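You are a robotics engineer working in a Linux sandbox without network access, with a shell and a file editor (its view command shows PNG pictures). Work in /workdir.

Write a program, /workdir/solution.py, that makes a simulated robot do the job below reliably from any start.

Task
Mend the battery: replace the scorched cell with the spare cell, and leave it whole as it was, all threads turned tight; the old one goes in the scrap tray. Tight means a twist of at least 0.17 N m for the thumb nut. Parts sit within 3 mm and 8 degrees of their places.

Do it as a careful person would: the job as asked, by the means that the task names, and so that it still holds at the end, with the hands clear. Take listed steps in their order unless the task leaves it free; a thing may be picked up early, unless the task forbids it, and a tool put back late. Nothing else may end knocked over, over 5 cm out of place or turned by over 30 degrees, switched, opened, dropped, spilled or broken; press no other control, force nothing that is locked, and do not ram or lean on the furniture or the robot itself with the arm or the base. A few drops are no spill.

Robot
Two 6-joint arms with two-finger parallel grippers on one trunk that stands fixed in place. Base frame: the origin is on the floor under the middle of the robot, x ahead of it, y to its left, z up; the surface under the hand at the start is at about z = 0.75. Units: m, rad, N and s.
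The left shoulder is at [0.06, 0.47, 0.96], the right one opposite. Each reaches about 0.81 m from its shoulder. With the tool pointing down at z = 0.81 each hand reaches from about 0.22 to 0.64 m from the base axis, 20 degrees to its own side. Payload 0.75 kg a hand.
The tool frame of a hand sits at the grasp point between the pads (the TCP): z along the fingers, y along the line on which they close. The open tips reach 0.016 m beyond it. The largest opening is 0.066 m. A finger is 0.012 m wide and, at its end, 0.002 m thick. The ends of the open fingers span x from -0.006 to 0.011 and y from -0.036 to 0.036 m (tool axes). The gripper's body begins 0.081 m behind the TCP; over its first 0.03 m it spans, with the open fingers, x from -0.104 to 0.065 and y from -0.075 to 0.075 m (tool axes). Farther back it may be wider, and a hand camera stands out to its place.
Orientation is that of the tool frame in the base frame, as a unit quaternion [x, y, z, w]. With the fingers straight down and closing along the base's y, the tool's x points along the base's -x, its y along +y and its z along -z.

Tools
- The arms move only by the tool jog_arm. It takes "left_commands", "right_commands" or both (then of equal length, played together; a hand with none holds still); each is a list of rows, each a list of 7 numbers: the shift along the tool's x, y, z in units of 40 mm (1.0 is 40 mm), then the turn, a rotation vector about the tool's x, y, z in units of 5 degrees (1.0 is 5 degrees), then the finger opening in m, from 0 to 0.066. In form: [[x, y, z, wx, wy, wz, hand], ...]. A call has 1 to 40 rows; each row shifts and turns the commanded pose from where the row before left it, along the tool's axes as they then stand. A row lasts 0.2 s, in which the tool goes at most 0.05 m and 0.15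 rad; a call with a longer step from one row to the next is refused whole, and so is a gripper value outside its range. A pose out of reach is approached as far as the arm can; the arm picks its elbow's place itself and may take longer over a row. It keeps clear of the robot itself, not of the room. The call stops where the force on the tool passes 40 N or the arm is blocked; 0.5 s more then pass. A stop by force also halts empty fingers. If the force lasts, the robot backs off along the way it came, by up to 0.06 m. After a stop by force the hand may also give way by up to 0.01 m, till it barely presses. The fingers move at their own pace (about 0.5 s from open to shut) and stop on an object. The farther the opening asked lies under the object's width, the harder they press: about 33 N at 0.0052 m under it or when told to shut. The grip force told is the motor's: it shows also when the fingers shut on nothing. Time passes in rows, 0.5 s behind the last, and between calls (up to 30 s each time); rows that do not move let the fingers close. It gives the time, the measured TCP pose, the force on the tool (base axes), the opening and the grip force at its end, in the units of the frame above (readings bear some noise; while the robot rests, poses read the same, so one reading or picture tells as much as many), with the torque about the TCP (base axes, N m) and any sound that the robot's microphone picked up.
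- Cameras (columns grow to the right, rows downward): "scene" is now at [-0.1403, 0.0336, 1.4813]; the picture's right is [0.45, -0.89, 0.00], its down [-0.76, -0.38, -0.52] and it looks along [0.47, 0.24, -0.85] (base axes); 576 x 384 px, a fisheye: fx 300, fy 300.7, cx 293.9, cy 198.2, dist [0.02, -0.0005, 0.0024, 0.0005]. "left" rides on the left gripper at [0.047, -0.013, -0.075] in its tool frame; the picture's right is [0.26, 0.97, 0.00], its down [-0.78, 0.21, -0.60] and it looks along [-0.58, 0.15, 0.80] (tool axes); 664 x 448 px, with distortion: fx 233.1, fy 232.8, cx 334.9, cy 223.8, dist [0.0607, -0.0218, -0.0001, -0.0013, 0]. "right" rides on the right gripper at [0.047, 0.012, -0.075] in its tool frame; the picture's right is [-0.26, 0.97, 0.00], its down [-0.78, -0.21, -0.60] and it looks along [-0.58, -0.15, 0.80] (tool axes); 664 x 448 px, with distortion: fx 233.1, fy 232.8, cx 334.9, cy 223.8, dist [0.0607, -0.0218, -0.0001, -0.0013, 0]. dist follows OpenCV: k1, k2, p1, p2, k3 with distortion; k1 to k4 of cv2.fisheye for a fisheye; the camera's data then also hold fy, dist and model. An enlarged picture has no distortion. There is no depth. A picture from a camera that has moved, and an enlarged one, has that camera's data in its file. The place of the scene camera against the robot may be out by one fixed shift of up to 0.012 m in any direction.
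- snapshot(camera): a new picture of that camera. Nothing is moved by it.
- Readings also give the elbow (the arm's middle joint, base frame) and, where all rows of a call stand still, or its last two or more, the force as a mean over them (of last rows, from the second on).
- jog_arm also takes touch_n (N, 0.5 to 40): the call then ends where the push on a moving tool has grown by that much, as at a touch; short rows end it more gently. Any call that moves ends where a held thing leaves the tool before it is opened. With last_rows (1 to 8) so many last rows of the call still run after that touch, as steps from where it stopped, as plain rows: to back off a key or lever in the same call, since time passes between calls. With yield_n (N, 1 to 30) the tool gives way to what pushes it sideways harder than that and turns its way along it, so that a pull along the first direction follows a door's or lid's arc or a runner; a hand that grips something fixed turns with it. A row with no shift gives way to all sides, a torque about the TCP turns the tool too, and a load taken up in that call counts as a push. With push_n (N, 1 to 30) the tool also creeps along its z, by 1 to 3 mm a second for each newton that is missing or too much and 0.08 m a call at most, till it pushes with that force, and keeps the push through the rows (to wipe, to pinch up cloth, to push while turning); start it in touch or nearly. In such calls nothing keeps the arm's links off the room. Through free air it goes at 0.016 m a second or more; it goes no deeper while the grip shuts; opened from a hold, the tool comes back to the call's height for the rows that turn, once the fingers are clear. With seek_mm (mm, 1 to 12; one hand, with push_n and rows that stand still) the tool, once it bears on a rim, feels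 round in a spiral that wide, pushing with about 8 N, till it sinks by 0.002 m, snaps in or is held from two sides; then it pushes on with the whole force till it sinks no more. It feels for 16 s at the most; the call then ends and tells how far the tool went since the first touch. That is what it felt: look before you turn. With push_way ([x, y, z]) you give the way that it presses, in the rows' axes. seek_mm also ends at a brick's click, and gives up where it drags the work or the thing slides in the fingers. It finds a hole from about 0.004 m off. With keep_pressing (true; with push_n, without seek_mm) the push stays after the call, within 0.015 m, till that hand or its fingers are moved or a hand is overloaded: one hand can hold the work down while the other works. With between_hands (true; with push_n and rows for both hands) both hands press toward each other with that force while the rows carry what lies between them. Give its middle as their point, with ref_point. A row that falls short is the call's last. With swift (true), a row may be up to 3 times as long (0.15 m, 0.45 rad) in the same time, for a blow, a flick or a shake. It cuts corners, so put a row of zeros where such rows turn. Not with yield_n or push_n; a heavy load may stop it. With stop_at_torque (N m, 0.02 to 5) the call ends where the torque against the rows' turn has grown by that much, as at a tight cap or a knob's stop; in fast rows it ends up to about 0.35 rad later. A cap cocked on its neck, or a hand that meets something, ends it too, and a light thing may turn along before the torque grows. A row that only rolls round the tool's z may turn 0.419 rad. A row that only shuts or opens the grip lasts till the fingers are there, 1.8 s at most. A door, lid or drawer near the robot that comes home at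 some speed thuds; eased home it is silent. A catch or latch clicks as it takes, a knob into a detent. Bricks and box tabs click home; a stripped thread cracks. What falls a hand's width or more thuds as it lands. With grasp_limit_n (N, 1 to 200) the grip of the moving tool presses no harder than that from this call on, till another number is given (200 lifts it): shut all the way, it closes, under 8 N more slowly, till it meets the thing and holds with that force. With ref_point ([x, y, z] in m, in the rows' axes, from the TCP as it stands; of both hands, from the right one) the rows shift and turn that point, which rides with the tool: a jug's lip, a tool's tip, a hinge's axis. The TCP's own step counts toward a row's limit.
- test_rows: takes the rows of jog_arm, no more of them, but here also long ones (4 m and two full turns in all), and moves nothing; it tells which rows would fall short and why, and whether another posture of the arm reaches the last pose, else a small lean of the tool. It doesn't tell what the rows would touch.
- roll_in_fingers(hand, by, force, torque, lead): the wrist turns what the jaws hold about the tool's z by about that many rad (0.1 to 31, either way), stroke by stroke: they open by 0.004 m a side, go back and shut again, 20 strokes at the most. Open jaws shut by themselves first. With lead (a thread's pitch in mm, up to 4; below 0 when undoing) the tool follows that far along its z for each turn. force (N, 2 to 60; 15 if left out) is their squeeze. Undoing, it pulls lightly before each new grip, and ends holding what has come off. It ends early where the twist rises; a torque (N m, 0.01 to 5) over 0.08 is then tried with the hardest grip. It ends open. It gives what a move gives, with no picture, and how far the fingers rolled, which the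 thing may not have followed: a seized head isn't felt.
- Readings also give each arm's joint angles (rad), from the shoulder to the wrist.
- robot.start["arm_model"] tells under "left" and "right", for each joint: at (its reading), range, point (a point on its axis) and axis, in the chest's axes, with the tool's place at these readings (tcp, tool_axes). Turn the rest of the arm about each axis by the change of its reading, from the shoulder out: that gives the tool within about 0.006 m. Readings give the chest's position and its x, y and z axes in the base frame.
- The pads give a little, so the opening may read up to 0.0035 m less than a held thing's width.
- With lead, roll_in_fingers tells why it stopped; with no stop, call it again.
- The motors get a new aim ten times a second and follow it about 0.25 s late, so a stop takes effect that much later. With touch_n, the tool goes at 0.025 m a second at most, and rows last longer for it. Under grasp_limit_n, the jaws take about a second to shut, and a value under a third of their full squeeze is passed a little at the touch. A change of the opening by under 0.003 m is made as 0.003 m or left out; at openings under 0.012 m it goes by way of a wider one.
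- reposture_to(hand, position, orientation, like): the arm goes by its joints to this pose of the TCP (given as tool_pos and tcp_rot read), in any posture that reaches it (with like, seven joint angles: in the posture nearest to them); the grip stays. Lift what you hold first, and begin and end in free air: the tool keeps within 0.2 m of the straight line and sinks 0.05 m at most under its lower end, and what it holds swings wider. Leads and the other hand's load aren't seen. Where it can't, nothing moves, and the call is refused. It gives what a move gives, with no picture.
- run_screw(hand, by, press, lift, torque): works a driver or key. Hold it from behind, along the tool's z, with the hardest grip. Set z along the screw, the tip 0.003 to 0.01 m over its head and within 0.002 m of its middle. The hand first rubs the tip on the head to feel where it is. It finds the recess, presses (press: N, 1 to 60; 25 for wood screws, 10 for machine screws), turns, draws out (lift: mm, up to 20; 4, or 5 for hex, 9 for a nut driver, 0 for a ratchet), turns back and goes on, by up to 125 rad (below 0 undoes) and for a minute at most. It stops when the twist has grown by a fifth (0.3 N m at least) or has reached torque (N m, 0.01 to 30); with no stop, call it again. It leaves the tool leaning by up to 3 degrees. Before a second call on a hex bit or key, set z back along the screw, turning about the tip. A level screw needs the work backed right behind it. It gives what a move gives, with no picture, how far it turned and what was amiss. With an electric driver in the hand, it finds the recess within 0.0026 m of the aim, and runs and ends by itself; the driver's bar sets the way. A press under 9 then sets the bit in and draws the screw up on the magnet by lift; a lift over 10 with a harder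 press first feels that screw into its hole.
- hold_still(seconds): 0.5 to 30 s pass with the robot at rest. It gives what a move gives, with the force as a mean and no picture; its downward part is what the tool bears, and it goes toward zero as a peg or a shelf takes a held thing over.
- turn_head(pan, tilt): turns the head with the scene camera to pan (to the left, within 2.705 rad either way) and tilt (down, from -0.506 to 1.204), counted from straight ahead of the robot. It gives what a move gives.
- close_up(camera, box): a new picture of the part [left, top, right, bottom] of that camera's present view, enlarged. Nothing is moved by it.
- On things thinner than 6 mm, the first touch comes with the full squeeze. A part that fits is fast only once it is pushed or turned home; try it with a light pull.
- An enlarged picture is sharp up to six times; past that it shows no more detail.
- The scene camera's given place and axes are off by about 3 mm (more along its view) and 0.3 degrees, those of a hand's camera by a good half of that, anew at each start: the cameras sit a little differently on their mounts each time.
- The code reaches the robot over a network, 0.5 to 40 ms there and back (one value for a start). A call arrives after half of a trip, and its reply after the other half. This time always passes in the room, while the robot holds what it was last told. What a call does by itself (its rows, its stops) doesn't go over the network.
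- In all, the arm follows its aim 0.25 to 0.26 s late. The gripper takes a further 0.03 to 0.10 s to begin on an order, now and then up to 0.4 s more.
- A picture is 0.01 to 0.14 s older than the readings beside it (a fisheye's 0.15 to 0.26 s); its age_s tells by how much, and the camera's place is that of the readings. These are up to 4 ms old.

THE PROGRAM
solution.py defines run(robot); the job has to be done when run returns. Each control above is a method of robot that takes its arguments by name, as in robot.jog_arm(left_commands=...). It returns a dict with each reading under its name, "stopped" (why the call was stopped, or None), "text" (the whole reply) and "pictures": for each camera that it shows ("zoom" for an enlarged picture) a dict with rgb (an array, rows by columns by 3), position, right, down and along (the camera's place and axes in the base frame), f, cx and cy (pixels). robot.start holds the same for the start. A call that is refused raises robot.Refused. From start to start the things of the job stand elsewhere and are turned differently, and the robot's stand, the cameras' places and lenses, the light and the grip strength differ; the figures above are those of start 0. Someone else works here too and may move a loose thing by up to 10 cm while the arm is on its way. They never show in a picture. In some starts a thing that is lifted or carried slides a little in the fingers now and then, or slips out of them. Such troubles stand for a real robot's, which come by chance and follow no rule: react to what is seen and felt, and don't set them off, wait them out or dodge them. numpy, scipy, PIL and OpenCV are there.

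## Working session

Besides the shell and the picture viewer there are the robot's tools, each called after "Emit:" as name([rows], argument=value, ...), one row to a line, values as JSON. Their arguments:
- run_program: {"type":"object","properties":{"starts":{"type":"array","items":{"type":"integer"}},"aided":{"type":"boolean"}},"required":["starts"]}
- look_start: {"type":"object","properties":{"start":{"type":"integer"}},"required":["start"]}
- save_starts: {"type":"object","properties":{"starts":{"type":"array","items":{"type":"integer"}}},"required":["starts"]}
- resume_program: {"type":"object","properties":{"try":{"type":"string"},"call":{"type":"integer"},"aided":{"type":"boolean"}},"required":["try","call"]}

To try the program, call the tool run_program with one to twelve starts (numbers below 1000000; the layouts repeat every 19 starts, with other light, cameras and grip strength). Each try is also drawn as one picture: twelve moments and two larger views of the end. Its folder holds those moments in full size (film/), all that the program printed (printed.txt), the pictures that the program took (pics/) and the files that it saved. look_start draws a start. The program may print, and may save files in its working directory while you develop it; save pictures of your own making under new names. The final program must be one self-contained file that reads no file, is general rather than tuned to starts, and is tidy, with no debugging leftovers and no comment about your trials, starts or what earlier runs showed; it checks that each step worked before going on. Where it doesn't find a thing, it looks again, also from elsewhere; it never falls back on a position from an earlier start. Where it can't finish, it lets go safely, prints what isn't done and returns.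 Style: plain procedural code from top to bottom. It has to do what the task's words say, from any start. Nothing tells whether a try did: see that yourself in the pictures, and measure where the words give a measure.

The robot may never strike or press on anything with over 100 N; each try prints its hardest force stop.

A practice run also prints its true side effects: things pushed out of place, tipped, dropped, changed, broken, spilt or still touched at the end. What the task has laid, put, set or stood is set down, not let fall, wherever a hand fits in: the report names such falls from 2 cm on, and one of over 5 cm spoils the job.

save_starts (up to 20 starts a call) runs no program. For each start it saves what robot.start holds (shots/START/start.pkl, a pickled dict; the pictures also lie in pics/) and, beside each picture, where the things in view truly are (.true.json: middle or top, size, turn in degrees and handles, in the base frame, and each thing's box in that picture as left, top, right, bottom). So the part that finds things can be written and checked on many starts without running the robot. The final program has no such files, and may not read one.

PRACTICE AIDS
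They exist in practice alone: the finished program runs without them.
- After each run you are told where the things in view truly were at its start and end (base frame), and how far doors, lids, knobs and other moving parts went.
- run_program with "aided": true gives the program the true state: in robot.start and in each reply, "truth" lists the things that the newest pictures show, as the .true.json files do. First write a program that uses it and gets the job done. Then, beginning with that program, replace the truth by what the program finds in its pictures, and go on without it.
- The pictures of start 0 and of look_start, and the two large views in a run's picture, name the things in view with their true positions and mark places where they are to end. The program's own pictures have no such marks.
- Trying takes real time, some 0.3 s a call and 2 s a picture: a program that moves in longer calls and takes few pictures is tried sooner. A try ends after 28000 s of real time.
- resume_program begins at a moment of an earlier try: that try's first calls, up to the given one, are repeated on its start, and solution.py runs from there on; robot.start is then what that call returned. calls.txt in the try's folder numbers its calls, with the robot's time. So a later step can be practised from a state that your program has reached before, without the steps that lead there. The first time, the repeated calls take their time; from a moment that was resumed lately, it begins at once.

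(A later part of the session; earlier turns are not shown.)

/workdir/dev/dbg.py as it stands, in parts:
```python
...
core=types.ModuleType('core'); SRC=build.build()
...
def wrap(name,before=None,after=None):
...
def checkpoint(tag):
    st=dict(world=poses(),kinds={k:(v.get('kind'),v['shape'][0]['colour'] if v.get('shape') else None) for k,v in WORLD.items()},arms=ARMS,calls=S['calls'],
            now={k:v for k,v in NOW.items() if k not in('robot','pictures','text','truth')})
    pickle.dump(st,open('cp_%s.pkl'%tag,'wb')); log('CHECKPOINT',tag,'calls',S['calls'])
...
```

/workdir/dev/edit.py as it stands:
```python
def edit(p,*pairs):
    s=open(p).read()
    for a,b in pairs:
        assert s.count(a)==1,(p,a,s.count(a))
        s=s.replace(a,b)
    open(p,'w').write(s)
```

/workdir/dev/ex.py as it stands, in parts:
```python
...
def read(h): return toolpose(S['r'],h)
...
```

```bash
cd /workdir && wc -l src/*.py && cat src/k_job.py
```

```text
  118 src/a_base.py
   71 src/b_shapes.py
  236 src/c_fit.py
  161 src/d_arm.py
  117 src/e_room.py
  226 src/f_see.py
  234 src/g_survey.py
  132 src/h_plan.py
  161 src/i_handle.py
  121 src/j_nuts.py
  143 src/k_job.py
 1720 total
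# ---------------------------------------------------------------- the job

def put_aside(name):
    if WORLD[name]["on"] or WORLD[name]["fallen"]:
        release(bring(name, lambda: aside(name)), name)


def keep_room_for_the_lid():
    """Sets a place aside for the lid, so that the nuts are not put there."""
    seat = plan("board", aside("board"))[3]
    WORLD["room for the lid"] = dict(T=at("mat") @ seat, solid=[prism("any", 25, 105, 0, 10)])


def take_off(nut):
    if WORLD[nut]["on"] == "holder":
        unscrew(nut)
    put_aside(nut)


def take_off_the_lid():
    WORLD.pop("room for the lid", None)
    put_aside("board")


def greenness(view, name):
    """How green the side of a cell in the pack is that faces the camera."""
    middle = at(name)[:3, 3]
    facing = heading(camera_pose(view)[:3, 3] - middle)
    X = [middle + about_z(facing + a) @ [CELL_RADIUS * MM, 0, z * MM] for a in (-0.5, 0, 0.5) for z in range(4, 22, 2)]
    rgb = cv2.remap(view["rgb"], np.float32([project(view, A(X))]), None, cv2.INTER_LINEAR)[0]
    return np.median((rgb[:, 1] - rgb[:, 0]) / (rgb.sum(1) + 30))


def find_scorched():
    """Names the cell that is not green like the others."""
    for view in outlooks():
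        view = close_up(view["node"], at("holder")[:3, 3] + 0.05 * UP, 0.11)
        (least, name), (next_least, _) = sorted((greenness(view, name), name) for name in CELLS)[:2]
        if next_least > 0.08 and least < 0.3 * next_least:
            WORLD["scorched cell"] = dict(WORLD.pop(name), shape=cell_shape(scorched=True))
            WORLD["spare cell"]["seat"] = WORLD["scorched cell"]["seat"]
            return
    raise Mishap("no cell looks scorched")


def in_the_tray():
    """The goals for the old cell: lying along the tray, near its middle."""
    return [("tray", lying(carry(at("tray"), [x, 0, 0.004]), heading(at("tray")[:3, 0]) + way * DEG), 10 * abs(x))
            for x in (-0.015, 0, 0.015) for way in (-25, 0, 25, 155, 180, 205)]


def scrap_the_old_cell():
    name = "scorched cell"
    if WORLD[name]["on"] or np.any(np.abs(carry(inv(at("tray")), at(name)[:3, 3])) > [0.055, 0.035, 0.022]):
        release(bring(name, in_the_tray), name)
    del WORLD[name]


def put_in(name):
    release(bring(name, lambda: [("holder", at("holder") @ WORLD[name]["seat"], 0)]), name)


def put_on(nut):
    if WORLD[nut]["on"] == "holder":
        side, tilt, _, high = turning_room(nut, at(nut))
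        reach(side, nut, inv(at(nut)) @ nut_hand(at(nut), high, tilt))
        grasp(side, nut)
    else:
        put_aside(nut)
        bring(nut, lambda: [("holder", on_its_stud(nut, THREAD), 0)])
        side, tilt = WORLD[nut]["way"]
    tighten(side, nut, tilt)


def take_hands_clear():
    for side in SIDES:
        for name in load(side):
            put_aside(name)
        park(side)


STEPS = [("find the things", survey, []),
         ("measure the hands", measure_the_hands, []),
         ("find a place for the lid", keep_room_for_the_lid, []),
         *[(f"take off the {nut}", take_off, [nut]) for nut in NUTS],
         ("take off the lid", take_off_the_lid, []),
         ("find the scorched cell", find_scorched, []),
         ("lay the scorched cell in the tray", scrap_the_old_cell, []),
         ("put in the spare cell", put_in, ["spare cell"]),
         ("put the lid on", put_in, ["board"]),
         *[(f"put on and tighten the {nut}", put_on, [nut]) for nut in reversed(NUTS)]]


def find_in_hand(side, name):
    """Measures a thing anew that may have slid or swung in the fingers."""
    was, pads = at(name), at(side) @ pose(A(PAD) * MM)
    poses = [pads @ pose(R=about_y(swing * DEG)) @ inv(pads) @ was @ pose([0, 0, slide * MM])
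             for swing in range(-36, 37, 12) for slide in (-8, 0, 8)]
    if not best_guess(dict(picture(side), close=True), name, poses):
        place(name, was)


def recover():
    """Opens the hands that carry nothing, and looks where the things are now."""
    for side in SIDES:
        for name in load(side):
            if holding(side, name):
                find_in_hand(side, name)
            else:
                lose(name)
        if ARMS[side]["gap"] == 0 and not load(side):
            grip(side, min(NOW[side + "_finger_gap"] + 0.015, OPEN))
    survey()


def persist(step, arguments):
    """Does a step, and after a mishap takes it up again from where the things are then."""
    for setbacks in range(6):
        NOW["setbacks"] = setbacks
        try:
            if setbacks:
                recover()
            return step(*arguments)
        except Mishap as mishap:
            print(f"Trouble: {mishap}.")
    raise Mishap("it went wrong too often")


def run(robot):
    to_do = list(STEPS)
    try:
        begin(robot)
        find_the_mat()
        add_the_things()
        while to_do:
            persist(*to_do[0][1:])
            to_do.pop(0)
    except (Mishap, robot.Refused) as reason:
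        print(f"Gave up, as {reason}. Not done: {'; '.join(step[0] for step in to_do)}.")
    try:
        persist(take_hands_clear, [])
    except (Mishap, robot.Refused) as reason:
        print(f"The hands are not clear, as {reason}.")
```

```bash
cd /workdir && sed -n 120,175p dev/dbg.py; cat dev/dry.py; cat /tmp/dry1.sh; cat dev/sol_job.py; cat dev/build.py
```

```text
    for v in views:
        l=v['lines']; eye=camera_pose(v)[:3,3]
        for i in np.flatnonzero(l['found']):
            name=l['owner'][i]; k=l['own'][i]-first[name]; pc=WORLD[name]['shape'][k]; p=l['local'][i]; R=at(name)[:3,:3]
            X=carry(at(name),p); sc=np.linalg.norm(project(v,X+1e-4*l['across'][i])-project(v,X))/1e-4
            ac=l['across'][i]@R; d=p-pc['middle']; sg=np.sign(ac@d)
            m=-sg*l['miss'][i]*l['grain'][i]/sc/MM
            cls='s' if abs((l['along'][i]@R)[2])>0.5 else 't' if d[2]>0 else 'b'
            if pc['r']<pc['half'][:2].max()-1e-6 and cls!='s': j=np.argmax(np.abs(d[:2])-pc['half'][:2]); cls+='xy'[j]+('+' if d[j]>0 else '-')
            acc.setdefault((WORLD[name]['kind'],k,cls,COLOURS[l['before'][i] if sg>0 else l['after'][i]]+'/'+COLOURS[l['after'][i] if sg>0 else l['before'][i]]),[]).append((m,sg*ac[2],sc*MM))
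def show_residuals(acc,kinds=None,least=8):
    for k in sorted(acc):
        a=A(acc[k])
        if len(a)>=least and (not kinds or k[0] in kinds): print(*k,'n',len(a),'out %.2f iqr %.2f zshare %.2f px/mm %.1f'%(np.median(a[:,0]),np.subtract(*np.percentile(a[:,0],[75,25])),a[:,1].mean(),a[:,2].mean()))
wrap('sweep',None,lambda r,c,side,name,tilt,a,b,*x,**k: log('sweep %.0f %.0f -> %.0f'%(tilt/DEG,a/DEG,b/DEG),'miss',between(core.nut_hand(at(name),b,tilt),at(side))/U,state(side),'h %.1f'%(core.off_its_seat(name)[1]/MM),'pack',desc(at('holder')),k or ''))
wrap('turning_room',None,lambda r,c,name,*a: log('ROOM',name,r[0],A(r[1:])/DEG))
for _n in ('reach','lift','set_down','release','unscrew','tighten','comes_off'): wrap(_n,lambda *a,_n=_n,**k: log(_n.upper(),*[x for x in a if isinstance(x,str)]))
def _persist(f):
    def g(step,args):
        log('STEP',step.__name__,*args); r=f(step,args); checkpoint(step.__name__+''.join('_'+short(a) for a in args)); return r
    return g
core.persist=_persist(core.persist)
core.print=lambda *a:(log('PRINT',*a),print(*a))
wrap('recover',lambda:log('RECOVER'))
def resume(robot,path,first):
    restore(path,None); NOW['robot']=robot
    for h in SIDES: ARMS[h].setdefault('offsets',np.zeros(6)); ARMS[h].setdefault('seen',{})
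    NOW.setdefault('home',at('holder')); note(robot.start)
    core.begin=lambda r:None; core.find_all=lambda:None
    core.STEPS[:]=core.STEPS[first:]
def _count_recover():
    S['recovers']=S.get('recovers',0)+1
    if S['recovers']>S.get('max_recover',99): raise SystemExit('too many recoveries')
wrap('recover',_count_recover)
wrap('find_all',None,lambda r,c: checkpoint('found'))
def _rest_after(r,c,side,down=0.0):
    d=between(c[0],reading(side))[:3]/MM
    log('rest',side,down,'moved',d,'BIG' if np.linalg.norm(d)>2 and not down else '','dq',(core.joints(side,reading(side))-core.joints(side,c[0]))/DEG,'cmd',between(c[1],ARMS[side]['aim'])[:3]/MM,'bias',ARMS[side]['bias']/DEG)
wrap('rest',lambda side,*a:(reading(side),ARMS[side]['aim']),_rest_after)
# dry run of the job's logic from a 'found' checkpoint: ideal arms, no pictures
import sys; sys.path.insert(0,'/workdir/dev')
from dbg import *
import dbg
class Fake:
    def __init__(s):
        s.T={h:reading(h) for h in SIDES}; s.gap={h:OPEN for h in SIDES}; s.t=0; s.turn={}
    def reply(s,stopped=None,tq=0):
        r=dict(stopped=stopped,time=s.t,text='')
        for h in SIDES:
            r.update({h+'_tool_pos':s.T[h][:3,3].copy(),h+'_tcp_rot':Rotation.from_matrix(s.T[h][:3,:3]).as_quat(),h+'_finger_gap':s.gap[h],h+'_contact_force':np.zeros(3),h+'_wrist_torque':-tq*s.T[h][:3,2]})
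        return r
    def near(s,h): return min((n for n in things() if WORLD[n]['kind'] in WIDTH),key=lambda n:np.linalg.norm(at(n)[:3,3]-at(h)[:3,3]))
    def jog_arm(s,left_commands=None,right_commands=None,stop_at_torque=None,**k):
        h='left' if left_commands else 'right'; tq=0; s.t+=0.5
        for r in left_commands or right_commands:
            r=A(r); assert np.linalg.norm(r[:3])*0.04<0.0501 and (np.linalg.norm(r[3:6])*5*DEG<0.1501 or abs(r[3])+abs(r[4])==0),r
            T0=s.T[h]; s.T[h]=T0@pose(r[:3]*0.04,turn(r[3:6]*5*DEG)); s.t+=0.2
            n=s.near(h); s.gap[h]=r[6] or WIDTH[WORLD[n]['kind']]-0.001
            if r[6]==0 and n in NUTS and WORLD[n]['on']=='holder':
                s.turn[n]=min(s.turn.get(n,0)+between(T0,s.T[h])[5],5.1*2*np.pi); tq=max(0,-s.turn[n]/DEG*0.011)
                if stop_at_torque and tq>stop_at_torque: return s.reply('torque grew',tq)
        return s.reply(None,tq)
def dry(path,job,quiet=True):
    restore(path); dbg.keep=lambda *a:0
    for h in SIDES:
        ARMS[h].update(aim=reading(h),error=np.zeros(6),bias=np.zeros(6),offsets=np.zeros(6),seen={})
    fake=Fake(); NOW['robot']=Spy.__new__(Spy); NOW['robot'].r=fake; core.lag=lambda *a:0; core.note(fake.reply())
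    core.look=lambda side,*a,**k:{n:(100,100) for n in things()}
    def co(side,name):
        off=fake.turn.get(name,0)>5.05*2*np.pi
        if off: WORLD[name]['on']=side
        return off
    core.comes_off=co
    def ov():
        for side in SIDES: core.park(side)
    core.overview=ov; core.survey=ov; NOW.setdefault('home',at('holder'))
    def fs(): ov(); WORLD['scorched cell']=dict(WORLD.pop(CELLS[2]),shape=core.cell_shape(True)); WORLD['spare cell']['seat']=core.in_slot(2)
    core.find_scorched=fs; core.FITS['nut'][2]=0.008
    job(); return fake.t
if __name__=='__main__':
    class F:
        def write(s,t):
            s.b=getattr(s,'b','')+t
            if s.b.endswith('\n'):
                if any(k in s.b for k in sys.argv[2].split(',')): print(' '.join(s.b.replace('nut on the ','N').replace(' post','').split())[:200])
                s.b=''
        def flush(s): pass
    dbg.S['out']=F()
    def job():
        core.keep_room_for_the_lid()
        for n in NUTS: core.take_off(n)
        core.take_off_the_lid()
        core.find_scorched(); core.scrap_the_old_cell(); core.put_in('spare cell')
        core.put_in('board')
        for n in reversed(NUTS): core.put_on(n)
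    print('time',dry(sys.argv[1],job),'calls',S['calls'],'cpu',time.process_time())
#!/bin/bash
cd /workdir; echo "$1: $(python dev/dry.py runs/$1/cp_found.pkl PLAN,PRINT 2>&1 | awk '/PLAN/{ if($4=="scorched"||$4=="spare") printf "%s-%s ", $4,$7; next} {print}' | tail -3 | tr '\n' ' ')"
import sys; sys.path.insert(0,'/workdir/dev')
from dbg import *
def job(robot):
    S['max_recover']=8
    core.run(robot)
def run(robot): guarded(job,robot)
import glob
def build():
    return ''.join(open(f).read() for f in sorted(glob.glob('/workdir/src/*.py'))).rstrip()+'\n'
if __name__=='__main__':
    open('/workdir/dev/core.py','w').write(build())
```

```bash
cd /workdir && export OMP_NUM_THREADS=1 && python - <<'E'
exec(open('dev/edit.py').read())
edit('dev/dbg.py',("wrap('find_all',None,lambda r,c: checkpoint('found'))","wrap('measure_the_hands',None,lambda r,c: checkpoint('found'))"),
 ("core.find_all=lambda:None","core.find_the_mat=core.add_the_things=lambda:None"))
E
grep -n "find_all\|'path'\|\"path\"" dev/*.py | head; awk 'length>120{print FILENAME": "FNR}' src/*.py; /tmp/dry1.sh 028_start74; sed -n 1,118p dev/dbg.py | grep -n "wrap(" | cut -c1-150
```

```text
dev/core.py:1026:def find_all():
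dev/core.py:1570:        find_all()
dev/sol_break.py:4:    core.begin(robot); core.find_all()
dev/sol_find.py:4:    core.begin(robot); core.find_all()
dev/sol_nut.py:20:    c=core; c.begin(robot); c.find_all()
028_start74: scorched-right scorched-left spare-right time 903.4000000000555 calls 384 cpu 18.59802629 
46:def wrap(name,before=None,after=None):
64:wrap('fit',None,fit_after)
73:wrap('look',look_before,look_after)
79:wrap('best_guess',bg_before,bg_after)
82:wrap('move',None,lambda r,c,side,*g,**k: log('move',side,len(g),'miss',between(g[-1],at(side))/U,state(side),k or ''))
83:wrap('travel',lambda side,g:log('travel',side,hdesc(side,g)))
84:wrap('grip',None,lambda r,c,side,gap: log('grip',side,gap,state(side)))
85:wrap('plan',lambda *a:time.process_time(),lambda r,c,name,goals: log('PLAN',name,len(goals),r[0][0],'from',hdesc(r[0][0],at(name)@r[1]),'to',r[2],h
```

```bash
cd /workdir && cat src/a_base.py src/b_shapes.py src/c_fit.py
```

```text
"""Mends the battery pack: swaps its scorched cell for the spare one and closes the pack again.

The program keeps a model of the things (WORLD) and lays it over the pictures, edge on edge.
That tells where each thing is, and where a hand truly is, which its readings only roughly do.
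The job itself is the list STEPS near the end. A step that goes wrong raises Mishap; the things
are then looked at anew and the step is taken up again.

Poses are 4 x 4 matrices in the base frame; lengths are in m and angles in rad unless noted.
"""
from itertools import chain

import cv2
import numpy as np
from scipy.spatial.transform import Rotation

A = np.array
MM = 0.001
DEG = np.pi / 180
UP = A([0.0, 0.0, 1.0])

WORLD = {}  # name -> pose "T", "shape" and, if it rides on another thing or a hand, "on"
ARMS = {}  # side -> commanded pose and opening, and what is known of that arm's errors
NOW = {}  # the robot and its latest readings


class Mishap(Exception):
    """A step did not go as planned, so the things have to be looked at anew."""


# ---------------------------------------------------------------- poses

def unit(v):
    return v / np.maximum(np.linalg.norm(v, axis=-1, keepdims=True), 1e-12)


def turn(vector):
    return Rotation.from_rotvec(np.asarray(vector, float)).as_matrix()


def turn_of(R):
    return Rotation.from_matrix(R).as_rotvec()


def about_y(angle):
    return A([[np.cos(angle), 0, np.sin(angle)], [0, 1, 0], [-np.sin(angle), 0, np.cos(angle)]])


def about_z(angle):
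    return A([[np.cos(angle), -np.sin(angle), 0], [np.sin(angle), np.cos(angle), 0], [0, 0, 1]])


def pose(p=(0, 0, 0), R=np.eye(3)):
    T = np.eye(4)
    T[:3, :3], T[:3, 3] = R, p
    return T


NOWHERE = pose([0, 0, 9])


def inv(T):
    return pose(-T[:3, :3].T @ T[:3, 3], T[:3, :3].T)


def carry(T, X):
    return np.asarray(X, float) @ T[:3, :3].T + T[:3, 3]


def nudge(T, d):
    """T shifted by d[:3] and turned about its own origin by d[3:], both in base axes."""
    return pose(T[:3, 3] + d[:3], turn(d[3:]) @ T[:3, :3])


def between(T0, T1):
    """The nudge that takes T0 to T1."""
    return np.r_[T1[:3, 3] - T0[:3, 3], turn_of(T1[:3, :3] @ T0[:3, :3].T)]


def above(T, height):
    return pose(T[:3, 3] + height * UP, T[:3, :3])


def heading(v):
    return np.arctan2(v[1], v[0])


def at(name):
    return WORLD[name]["T"]


def family(name):
    """The thing and all that it rides on."""
    return [name] + (family(WORLD[name]["on"]) if WORLD[name].get("on") else [])


def riders(name):
    """The thing and all that rides on it."""
    return [other for other in WORLD if name in family(other)]


def carrier(name):
    """The pose of what a thing rides on."""
    return at(WORLD[name]["on"]) if WORLD[name].get("on") else np.eye(4)


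def load(side):
    return [name for name in WORLD if WORLD[name].get("on") == side]


def place(name, T):
    """Gives a thing a new pose in the model, and takes along what rides on it."""
    shift = T @ inv(at(name))
    for other in riders(name):
        moved = shift @ at(other)
        u, _, v = np.linalg.svd(moved[:3, :3])
        WORLD[other]["T"] = pose(moved[:3, 3], u @ v)


# ---------------------------------------------------------------- shapes of the things (mm)

def prism(colour, hx, hy, z0, z1, r=0.0, x=0.0, y=0.0, edges="tbs"):
    """An upright block with rounded corners. edges: whether its top, bottom and sides are sought."""
    steps = 8 if r >= 3 else 4 if r else 0
    ring = []
    for k, (sx, sy) in enumerate([(1, 1), (-1, 1), (-1, -1), (1, -1)]):
        for a in np.linspace(0, np.pi / 2, steps + 1) + k * np.pi / 2:
            ring.append([x + sx * (hx - r) + r * np.cos(a), y + sy * (hy - r) + r * np.sin(a)])
    ring = A(ring) * MM
    ring = ring[np.linalg.norm(np.roll(ring, -1, 0) - ring, axis=1) > 1e-6]
    side = np.roll(ring, -1, 0) - ring
    length = np.linalg.norm(side, axis=1)
    along = np.c_[unit(side), np.zeros(len(ring))]
    normals = np.r_[np.cross(along, UP), [UP, -UP]]
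    ends = np.cumsum(length)
    count = int(ends[-1] / np.clip(ends[-1] / 48, 1 * MM, 4 * MM))
    way = (np.arange(count) + 0.5) * ends[-1] / count
    k = np.searchsorted(ends, way)
    rim = ring[k] + along[k, :2] * (way - ends[k] + length[k])[:, None]
    levels = [z for z, name in ((z1, "t"), (z0, "b")) if name in edges]
    return dict(colour=colour, ring=ring, normals=normals, z=(z0 * MM, z1 * MM), r=r * MM, sides="s" in edges,
                limits=np.r_[np.sum(normals[:-2, :2] * ring, 1), z1 * MM, -z0 * MM],
                middle=A([x, y, (z0 + z1) / 2]) * MM, half=A([hx, hy, (z1 - z0) / 2]) * MM,
                points=np.concatenate([np.zeros((0, 3))] + [np.c_[rim, np.full(count, z * MM)] for z in levels]),
                tangents=np.tile(along[k], (len(levels), 1)))


def disc(colour, r, z0, z1, x=0.0, y=0.0, edges="tbs"):
    return prism(colour, r, r, z0, z1, r, x, y, edges)


TABLE_TOP, MAT_TOP = 0.75, 0.756
SLOTS = (57, 19, -19, -57)
POSTS = (88, -88)
CELLS = ("first cell", "second cell", "third cell", "fourth cell")
NUTS = {"nut on the red post": POSTS[0], "nut on the black post": POSTS[1]}
SLOT_FLOOR, SLOT_TOP, POST_TOP, COVER_TOP, STUD_TOP = 9.7, 37.9, 75, 85, 91
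CELL_LENGTH, CELL_RADIUS = 65, 9
SMALL = ("cell", "nut")  # the kinds of things that are small and glossy

MAT = [prism("teal", 74.8, 199.8, -6, 0, 2), disc("black", 14, 0, 14, -10, 165),
       disc("hole", 10, 14, 14.05, -10, 165, edges="")]
# The sides of the holder's steel plate mirror the mat.
HOLDER = [prism("teal", 41.4, 109.4, 0, 7.6, edges=""), prism("any", 41.4, 109.4, 7.6, 7.7, edges="t"),
          prism("blue", 20, 97.9, 7.7, SLOT_TOP, 3, edges="ts"),
          disc("red", 6.9, SLOT_TOP, POST_TOP, y=POSTS[0]), disc("black", 6.9, SLOT_TOP, POST_TOP, y=POSTS[1])]
HOLDER += [disc("hole", 3, POST_TOP, STUD_TOP, y=y, edges="") for y in POSTS]
HOLDER += [prism(("red", "black")[k % 2], 0.05, 15, 18, 33.8, x=-20.05, y=y) for k, y in enumerate(SLOTS)]
HOLDER += [disc("black", 9.7, SLOT_TOP, SLOT_TOP + 0.05, y=y, edges="t") for y in SLOTS]
BOARD = [prism("green", 15, 98, 0, 2), prism("yellow", 7.9, 12.7, 2, 22.1)]
BOARD += [disc("any", 2.6, 22.1, 22.15, y=y, edges="t") for y in (6, -6)]
BOARD += [prism("any", 7, 1.25, 22.1, 22.15, y=y, edges="t") for y in (11.6, -11.6)]
COVER = [prism("blue", 21.9, 100.8, 0.2, 7.9, 4), prism("black", 9.5, 14.6, 7.9, 7.95, edges="t")]
NUT = [disc("black", 8.5, 0, 4), disc("black", 12.33, 4, 12.75), disc("black", 3.3, -0.05, 12.8, edges="tb")]
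TRAY = [prism("red", 62, 42, 0, 4, 6, edges="")]
TRAY += [prism("red", 58, 1.5, 4, 28, y=y, edges="t") for y in (43.5, -43.5)]
TRAY += [prism("red", 1.5, 38, 4, 28, x=x, edges="t") for x in (63.5, -63.5)]
TRAY += [disc("hole", 6, 4, 28, x, y, edges="") for x in (59, -59) for y in (39, -39)]
# What the hands keep out of, seen from the mat: the leaflet beyond its end and the bench gear behind it.
SURROUNDINGS = [prism("any", 160, 250, -6, 270, x=10, y=-469), prism("any", 150, 700, -6, 90, x=350)]
PLATFORM = [prism("any", 200, 700, 0, 835, x=-22)]  # the robot's own, in the base frame


def cell_shape(scorched=False):
    """A cell about its middle, with its plus end towards z."""
    body, band, button = ("brown", "brown", "white") if scorched else ("green", "red", "any")
    return [disc(body, CELL_RADIUS, -32.3, 25.7), disc(band, CELL_RADIUS, 25.7, 31.6),
            disc(button, 4.3, 31.6, 32.4, edges="t"), disc("any", CELL_RADIUS - 0.1, -32.4, -32.3, edges="")]


# ---------------------------------------------------------------- laying the model over a picture

COLOURS = ["any", "blue", "teal", "green", "yellow", "red", "black", "brown", "white"]


def ramp(v, low, high):
    return np.clip((v - low) / (high - low), 0, 1)


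def colour_maps(rgb):
    """How much each pixel looks like each of COLOURS, from 0 to 1."""
    hue, sat, val = cv2.split(cv2.cvtColor(rgb / np.float32(255), cv2.COLOR_RGB2HSV))
    sat = sat * val / (val + 0.04)

    def near(middle, full, none):
        return ramp(np.abs((hue - middle + 180) % 360 - 180), none, full)

    black = ramp(val, 0.42, 0.3) * ramp(sat * val, 0.13, 0.07)
    return np.stack([0 * hue,
                     near(217, 16, 28) * ramp(sat, 0.35, 0.55),
                     near(167, 13, 22) * ramp(sat, 0.17, 0.28),
                     near(126, 22, 34) * ramp(sat, 0.25, 0.4),
                     near(52, 12, 22) * ramp(sat, 0.4, 0.6),
                     near(2, 14, 26) * ramp(sat, 0.3, 0.5) * ramp(val, 0.12, 0.22),
                     black,
                     np.maximum(black, near(29, 9, 16) * ramp(sat, 0.14, 0.24) * ramp(val, 0.7, 0.6)),
                     ramp(val, 0.35, 0.5) * ramp(sat, 0.3, 0.18)], -1)


def pixels(view, C):
    """Pixels of points given in the camera's frame."""
    depth = np.maximum(C[..., 2], 1e-4)
    x, y = C[..., 0] / depth, C[..., 1] / depth
    r2 = x * x + y * y
    if view.get("model") == "fisheye":
        r = np.sqrt(r2) + 1e-12
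        a = np.arctan(r)
        s = a * (1 + sum(k * a ** (2 * i + 2) for i, k in enumerate(view["dist"]))) / r
        x, y = x * s, y * s
    elif view.get("model") == "radial":
        k1, k2, p1, p2, k3 = view["dist"]
        r2 = np.minimum(r2, 3.3)
        s = 1 + k1 * r2 + k2 * r2 ** 2 + k3 * r2 ** 3
        x, y = x * s + 2 * p1 * x * y + p2 * (r2 + 2 * x * x), y * s + p1 * (r2 + 2 * y * y) + 2 * p2 * x * y
    return np.stack([view["f"] * x + view["cx"], view.get("fy", view["f"]) * y + view["cy"]], -1)


def camera_pose(view):
    return at(view["node"]) @ view["mount"]


def project(view, X):
    return pixels(view, carry(inv(camera_pose(view)), X))


def cast(names, eye, rays):
    """What the rays meet first: its distance, its colour and its number among all pieces."""
    depth = np.full(len(rays), 9.0)
    colour = np.zeros(len(rays), int)
    which = np.full(len(rays), -1)
    number = -1
    for name in names:
        back = inv(at(name))
        o, d = carry(back, eye), rays @ back[:3, :3].T
        for piece in WORLD[name]["shape"]:
            number += 1
            to = piece["middle"] - o
            near = np.flatnonzero(to @ to - (d @ to) ** 2 < piece["half"] @ piece["half"])
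            slope = d[near] @ piece["normals"].T + 1e-12
            s = (piece["limits"] - piece["normals"] @ o) / slope
            first = np.where(slope < 0, s, -9).max(1)
            hit = (first < np.where(slope > 0, s, 9).min(1)) & (first > 0) & (first < depth[near])
            depth[near[hit]] = first[hit]
            colour[near[hit]] = COLOURS.index(piece["colour"]) if piece["colour"] in COLOURS else -1
            which[near[hit]] = number
    return depth, colour, which


def edge_points(view, used):
    """Points on the edges of the used things that this view should show, with the colours beside them."""
    names = [n for n in WORLD if WORLD[n].get("shape")]
    C = camera_pose(view)
    eye = C[:3, 3]
    X, along, owner, own = [np.zeros((0, 3))], [np.zeros((0, 3))], [], []
    number = -1
    for name in names:
        T = at(name)
        o = carry(inv(T), eye)
        for piece in WORLD[name]["shape"]:
            number += 1
            if name not in used:
                continue
            points, tangents = piece["points"], piece["tangents"]
            if piece["sides"]:
                facing = piece["normals"][:-2] @ o > piece["limits"][:-2]
                z0, z1 = piece["z"]
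                count = max(2, int((z1 - z0) / (2 * MM)))
                heights = z0 + (np.arange(count) + 0.5) * (z1 - z0) / count
                for corner in piece["ring"][facing != np.roll(facing, 1)]:
                    points = np.r_[points, np.c_[np.tile(corner, (count, 1)), heights]]
                    tangents = np.r_[tangents, np.tile(UP, (count, 1))]
            X.append(carry(T, points))
            along.append(tangents @ T[:3, :3].T)
            owner += [name] * len(points)
            own += [number] * len(points)
    X, along, owner, own = np.concatenate(X), np.concatenate(along), A(owner), A(own)
    local = carry(inv(C), X)
    u = pixels(view, local)
    height, width = view["rgb"].shape[:2]
    keep = (local[:, 2] > 0.01) & (u.min(1) > 4) & (u[:, 0] < width - 5) & (u[:, 1] < height - 5)
    keep &= np.linalg.norm(np.cross(unit(X - eye), along), axis=1) > 0.2
    if "free" in view:
        keep[keep] = view["free"][u[keep, 1].astype(int), u[keep, 0].astype(int)] > 0
    X, along, owner, own, u = X[keep], along[keep], owner[keep], own[keep], u[keep]
    far = np.linalg.norm(X - eye, axis=1)
    across = unit(np.cross(X - eye, along))
    scale = np.linalg.norm(project(view, X + 1e-4 * across) - u, axis=1) / 1e-4
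    grain = np.maximum(1, scale * 0.3 * MM)
    # Rays to either side of each point tell whether it is hidden, and which colours meet there.
    sideways = across * (np.sqrt(grain) / scale)[:, None]
    rays = np.concatenate([unit(X + k * sideways - eye) for k in (-2.5, -0.4, 0.4, 2.5)])
    depth, colour, which = (v.reshape(4, -1) for v in cast(names, eye, rays))
    glossy = A([WORLD[name]["kind"] in SMALL and view["close"] for name in owner], bool)
    # A nut is black all over, but seen large it shows its rim and its hole, which tell how it leans.
    crease = glossy & np.isin(owner, list(NUTS)) & (scale * MM > 2) & (view["node"] != "scene")
    keep = (colour[0] == colour[1]) & (colour[2] == colour[3]) & (colour.min(0) >= 0)
    keep &= (colour[1] != colour[2]) | crease
    keep &= ((which[1] == own) | (which[2] == own)) & (np.maximum(depth[1], depth[2]) > far - 2 * MM)
    keep &= (which[1] == own) | (depth[1] > far - 2 * MM)
    keep &= (which[2] == own) | (depth[2] > far - 2 * MM)
    return dict(X=X[keep], along=along[keep], across=across[keep], owner=owner[keep], own=own[keep],
                before=colour[1, keep], after=colour[2, keep], grain=grain[keep], glossy=glossy[keep])


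def find_edges(view, marks, span):
    """Looks for each edge point within span steps across its edge; gives the lines found."""
    X = marks["X"]
    u = project(view, X)
    t = unit(project(view, X + 1e-4 * marks["along"]) - u)
    n = np.c_[-t[:, 1], t[:, 0]]
    n *= np.sign(np.sum(n * (project(view, X + 1e-4 * marks["across"]) - u), 1))[:, None]
    if not len(X):
        return dict(marks, u=u, n=n, found=np.zeros(0, bool))
    pace = np.sqrt(marks["grain"])[:, None]
    steps = np.arange(-span - 4, span + 5)
    grid = u[:, None] + steps[None, :, None] * (pace * n)[:, None]
    strip = sum(cv2.remap(view["rgb"], np.float32(grid + k * (pace * t)[:, None]), None, cv2.INTER_LINEAR,
                          borderMode=cv2.BORDER_REPLICATE) for k in (-1, 0, 1)) / 3
    maps, rows, size = colour_maps(strip), np.arange(len(X)), 2 * span + 1

    def sides(values):
        return [sum(values[:, k + j:k + j + size] for j in range(3)) / 3 for k in (1, 5)]

    lead = maps[rows, :, marks["before"]] - maps[rows, :, marks["after"]]
    score = np.subtract(*sides(lead)) / ((marks["before"] > 0).astype(float) + (marks["after"] > 0))[:, None]
    # A colour in deep shade passes for black too; there the darker side is the black one.
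    black, brown = COLOURS.index("black"), COLOURS.index("brown")
    darker = -np.subtract(*sides(np.log(strip.max(-1) + 10)))
    for colour, blackness, sign in zip((marks["before"], marks["after"]), sides(maps[..., black]), (1, -1)):
        dark = np.isin(colour, (black, brown))[:, None]
        score = np.maximum(score, dark * blackness * 0.9 * np.tanh(4 * sign * darker))
    # The rim of a glossy thing mirrors what lies beyond it; there the sharpest step is the edge.
    level = np.log(strip + 10)
    step = np.linalg.norm(1.5 * (level[:, 5:-3] - level[:, 3:-5]) - 0.5 * (level[:, 7:-1] - level[:, 1:-7]), axis=-1)
    score = np.where(marks["glossy"][:, None], 0.5 * np.maximum(score, 0) + 0.8 * step / (step + 0.06), score)
    best = np.argmax(score - 0.25 * np.abs(steps[4:-4]) / max(span, 4), 1)
    found = score[rows, best] > 0.5
    # The blend of the two colours across the edge places it to a fraction of a pixel.
    for _ in range(2):
        part = strip[rows[:, None], best[:, None] + np.arange(1, 8)]
        first, last = part[:, :2].mean(1), part[:, -2:].mean(1)
        contrast = np.sum((last - first) ** 2, 1) + 1e-6
        share = np.sum((part[:, 1:-1] - first[:, None]) * (last - first)[:, None], 2) / contrast[:, None]
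        fine = np.clip(2.5 - share.sum(1), -2, 2)
        shift = best - span + fine
        best = np.clip(np.round(best + fine).astype(int), 0, size - 1)
    found &= contrast > np.where(marks["glossy"], 5, 10) ** 2
    return dict(marks, u=u + shift[:, None] * pace * n, n=n, found=found)


def slopes(view, lines, free):
    """How far each edge point misses its line, in grains, and how that changes as the free things move."""
    X = np.zeros((len(lines["owner"]), 3))
    for name in set(lines["owner"]):
        mine = lines["owner"] == name
        X[mine] = carry(at(name), lines["local"][mine])
    u, n = project(view, X), lines["n"] / lines["grain"][:, None]
    miss = np.sum((u - lines["u"]) * n, 1)
    g = np.stack([np.sum((project(view, X + 1e-5 * e) - u) * n, 1) / 1e-5 for e in np.eye(3)], 1)
    J = np.zeros((len(X), 6 * len(free)))
    for k, name in enumerate(free):
        sign = np.isin(lines["owner"], riders(name)) - float(name in family(view["node"]))
        J[:, 6 * k:6 * k + 6] = sign[:, None] * np.c_[g, np.cross(X - at(name)[:3, 3], g)]
    return miss, J


def fit(views, used, free, spans=(12, 6, 3, 3)):
    """Moves the free things till the edges of the used ones lie where the views show them.

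    free gives each one's spread: three in mm and three in degrees, in the axes of what carries it.
    Gives, for each used thing, how many of its edge points were found in place and how many were sought."""
    first = {name: inv(carrier(name)) @ at(name) for name in free}
    for span in spans:
        every = []
        for view in views:
            lines = find_edges(view, edge_points(view, used), span)
            lines["local"] = np.zeros_like(lines["X"])
            for name in set(lines["owner"]):
                mine = lines["owner"] == name
                lines["local"][mine] = carry(inv(at(name)), lines["X"][mine])
            every.append(lines)
        for width in np.geomspace(span, max(span / 5, 0.7), 5):
            H, b = np.zeros((6 * len(free),) * 2), np.zeros(6 * len(free))
            for view, lines in zip(views, every):
                lines["miss"], J = slopes(view, lines, free)
                w = lines["found"] / (1 + (lines["miss"] / width) ** 2) ** 2 / max(1, width) ** 2
                H += J.T @ (J * w[:, None])
                b -= J.T @ (w * lines["miss"])
            for k, (name, leeway) in enumerate(free.items()):
                T0 = carrier(name) @ first[name]
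                axes = np.kron(np.eye(2), carrier(name)[:3, :3])
                W = axes @ np.diag((A(leeway) * np.repeat([MM, DEG], 3)) ** -2.0) @ axes.T
                H[6 * k:6 * k + 6, 6 * k:6 * k + 6] += W
                b[6 * k:6 * k + 6] -= W @ between(T0, at(name))
            step = np.linalg.solve(H, b).reshape(-1, 6)
            for name, d in sorted(zip(free, step), key=lambda item: -len(family(item[0]))):
                place(name, nudge(at(name), d))
    tally = {}
    for name in used:
        good = sum(np.sum((l["owner"] == name) & l["found"] & (np.abs(l["miss"]) < 2)) for l in every)
        tally[name] = (int(good), int(sum(np.sum(l["owner"] == name) for l in every)))
    for view, lines in zip(views, every):
        view["lines"] = lines
    return tally
```

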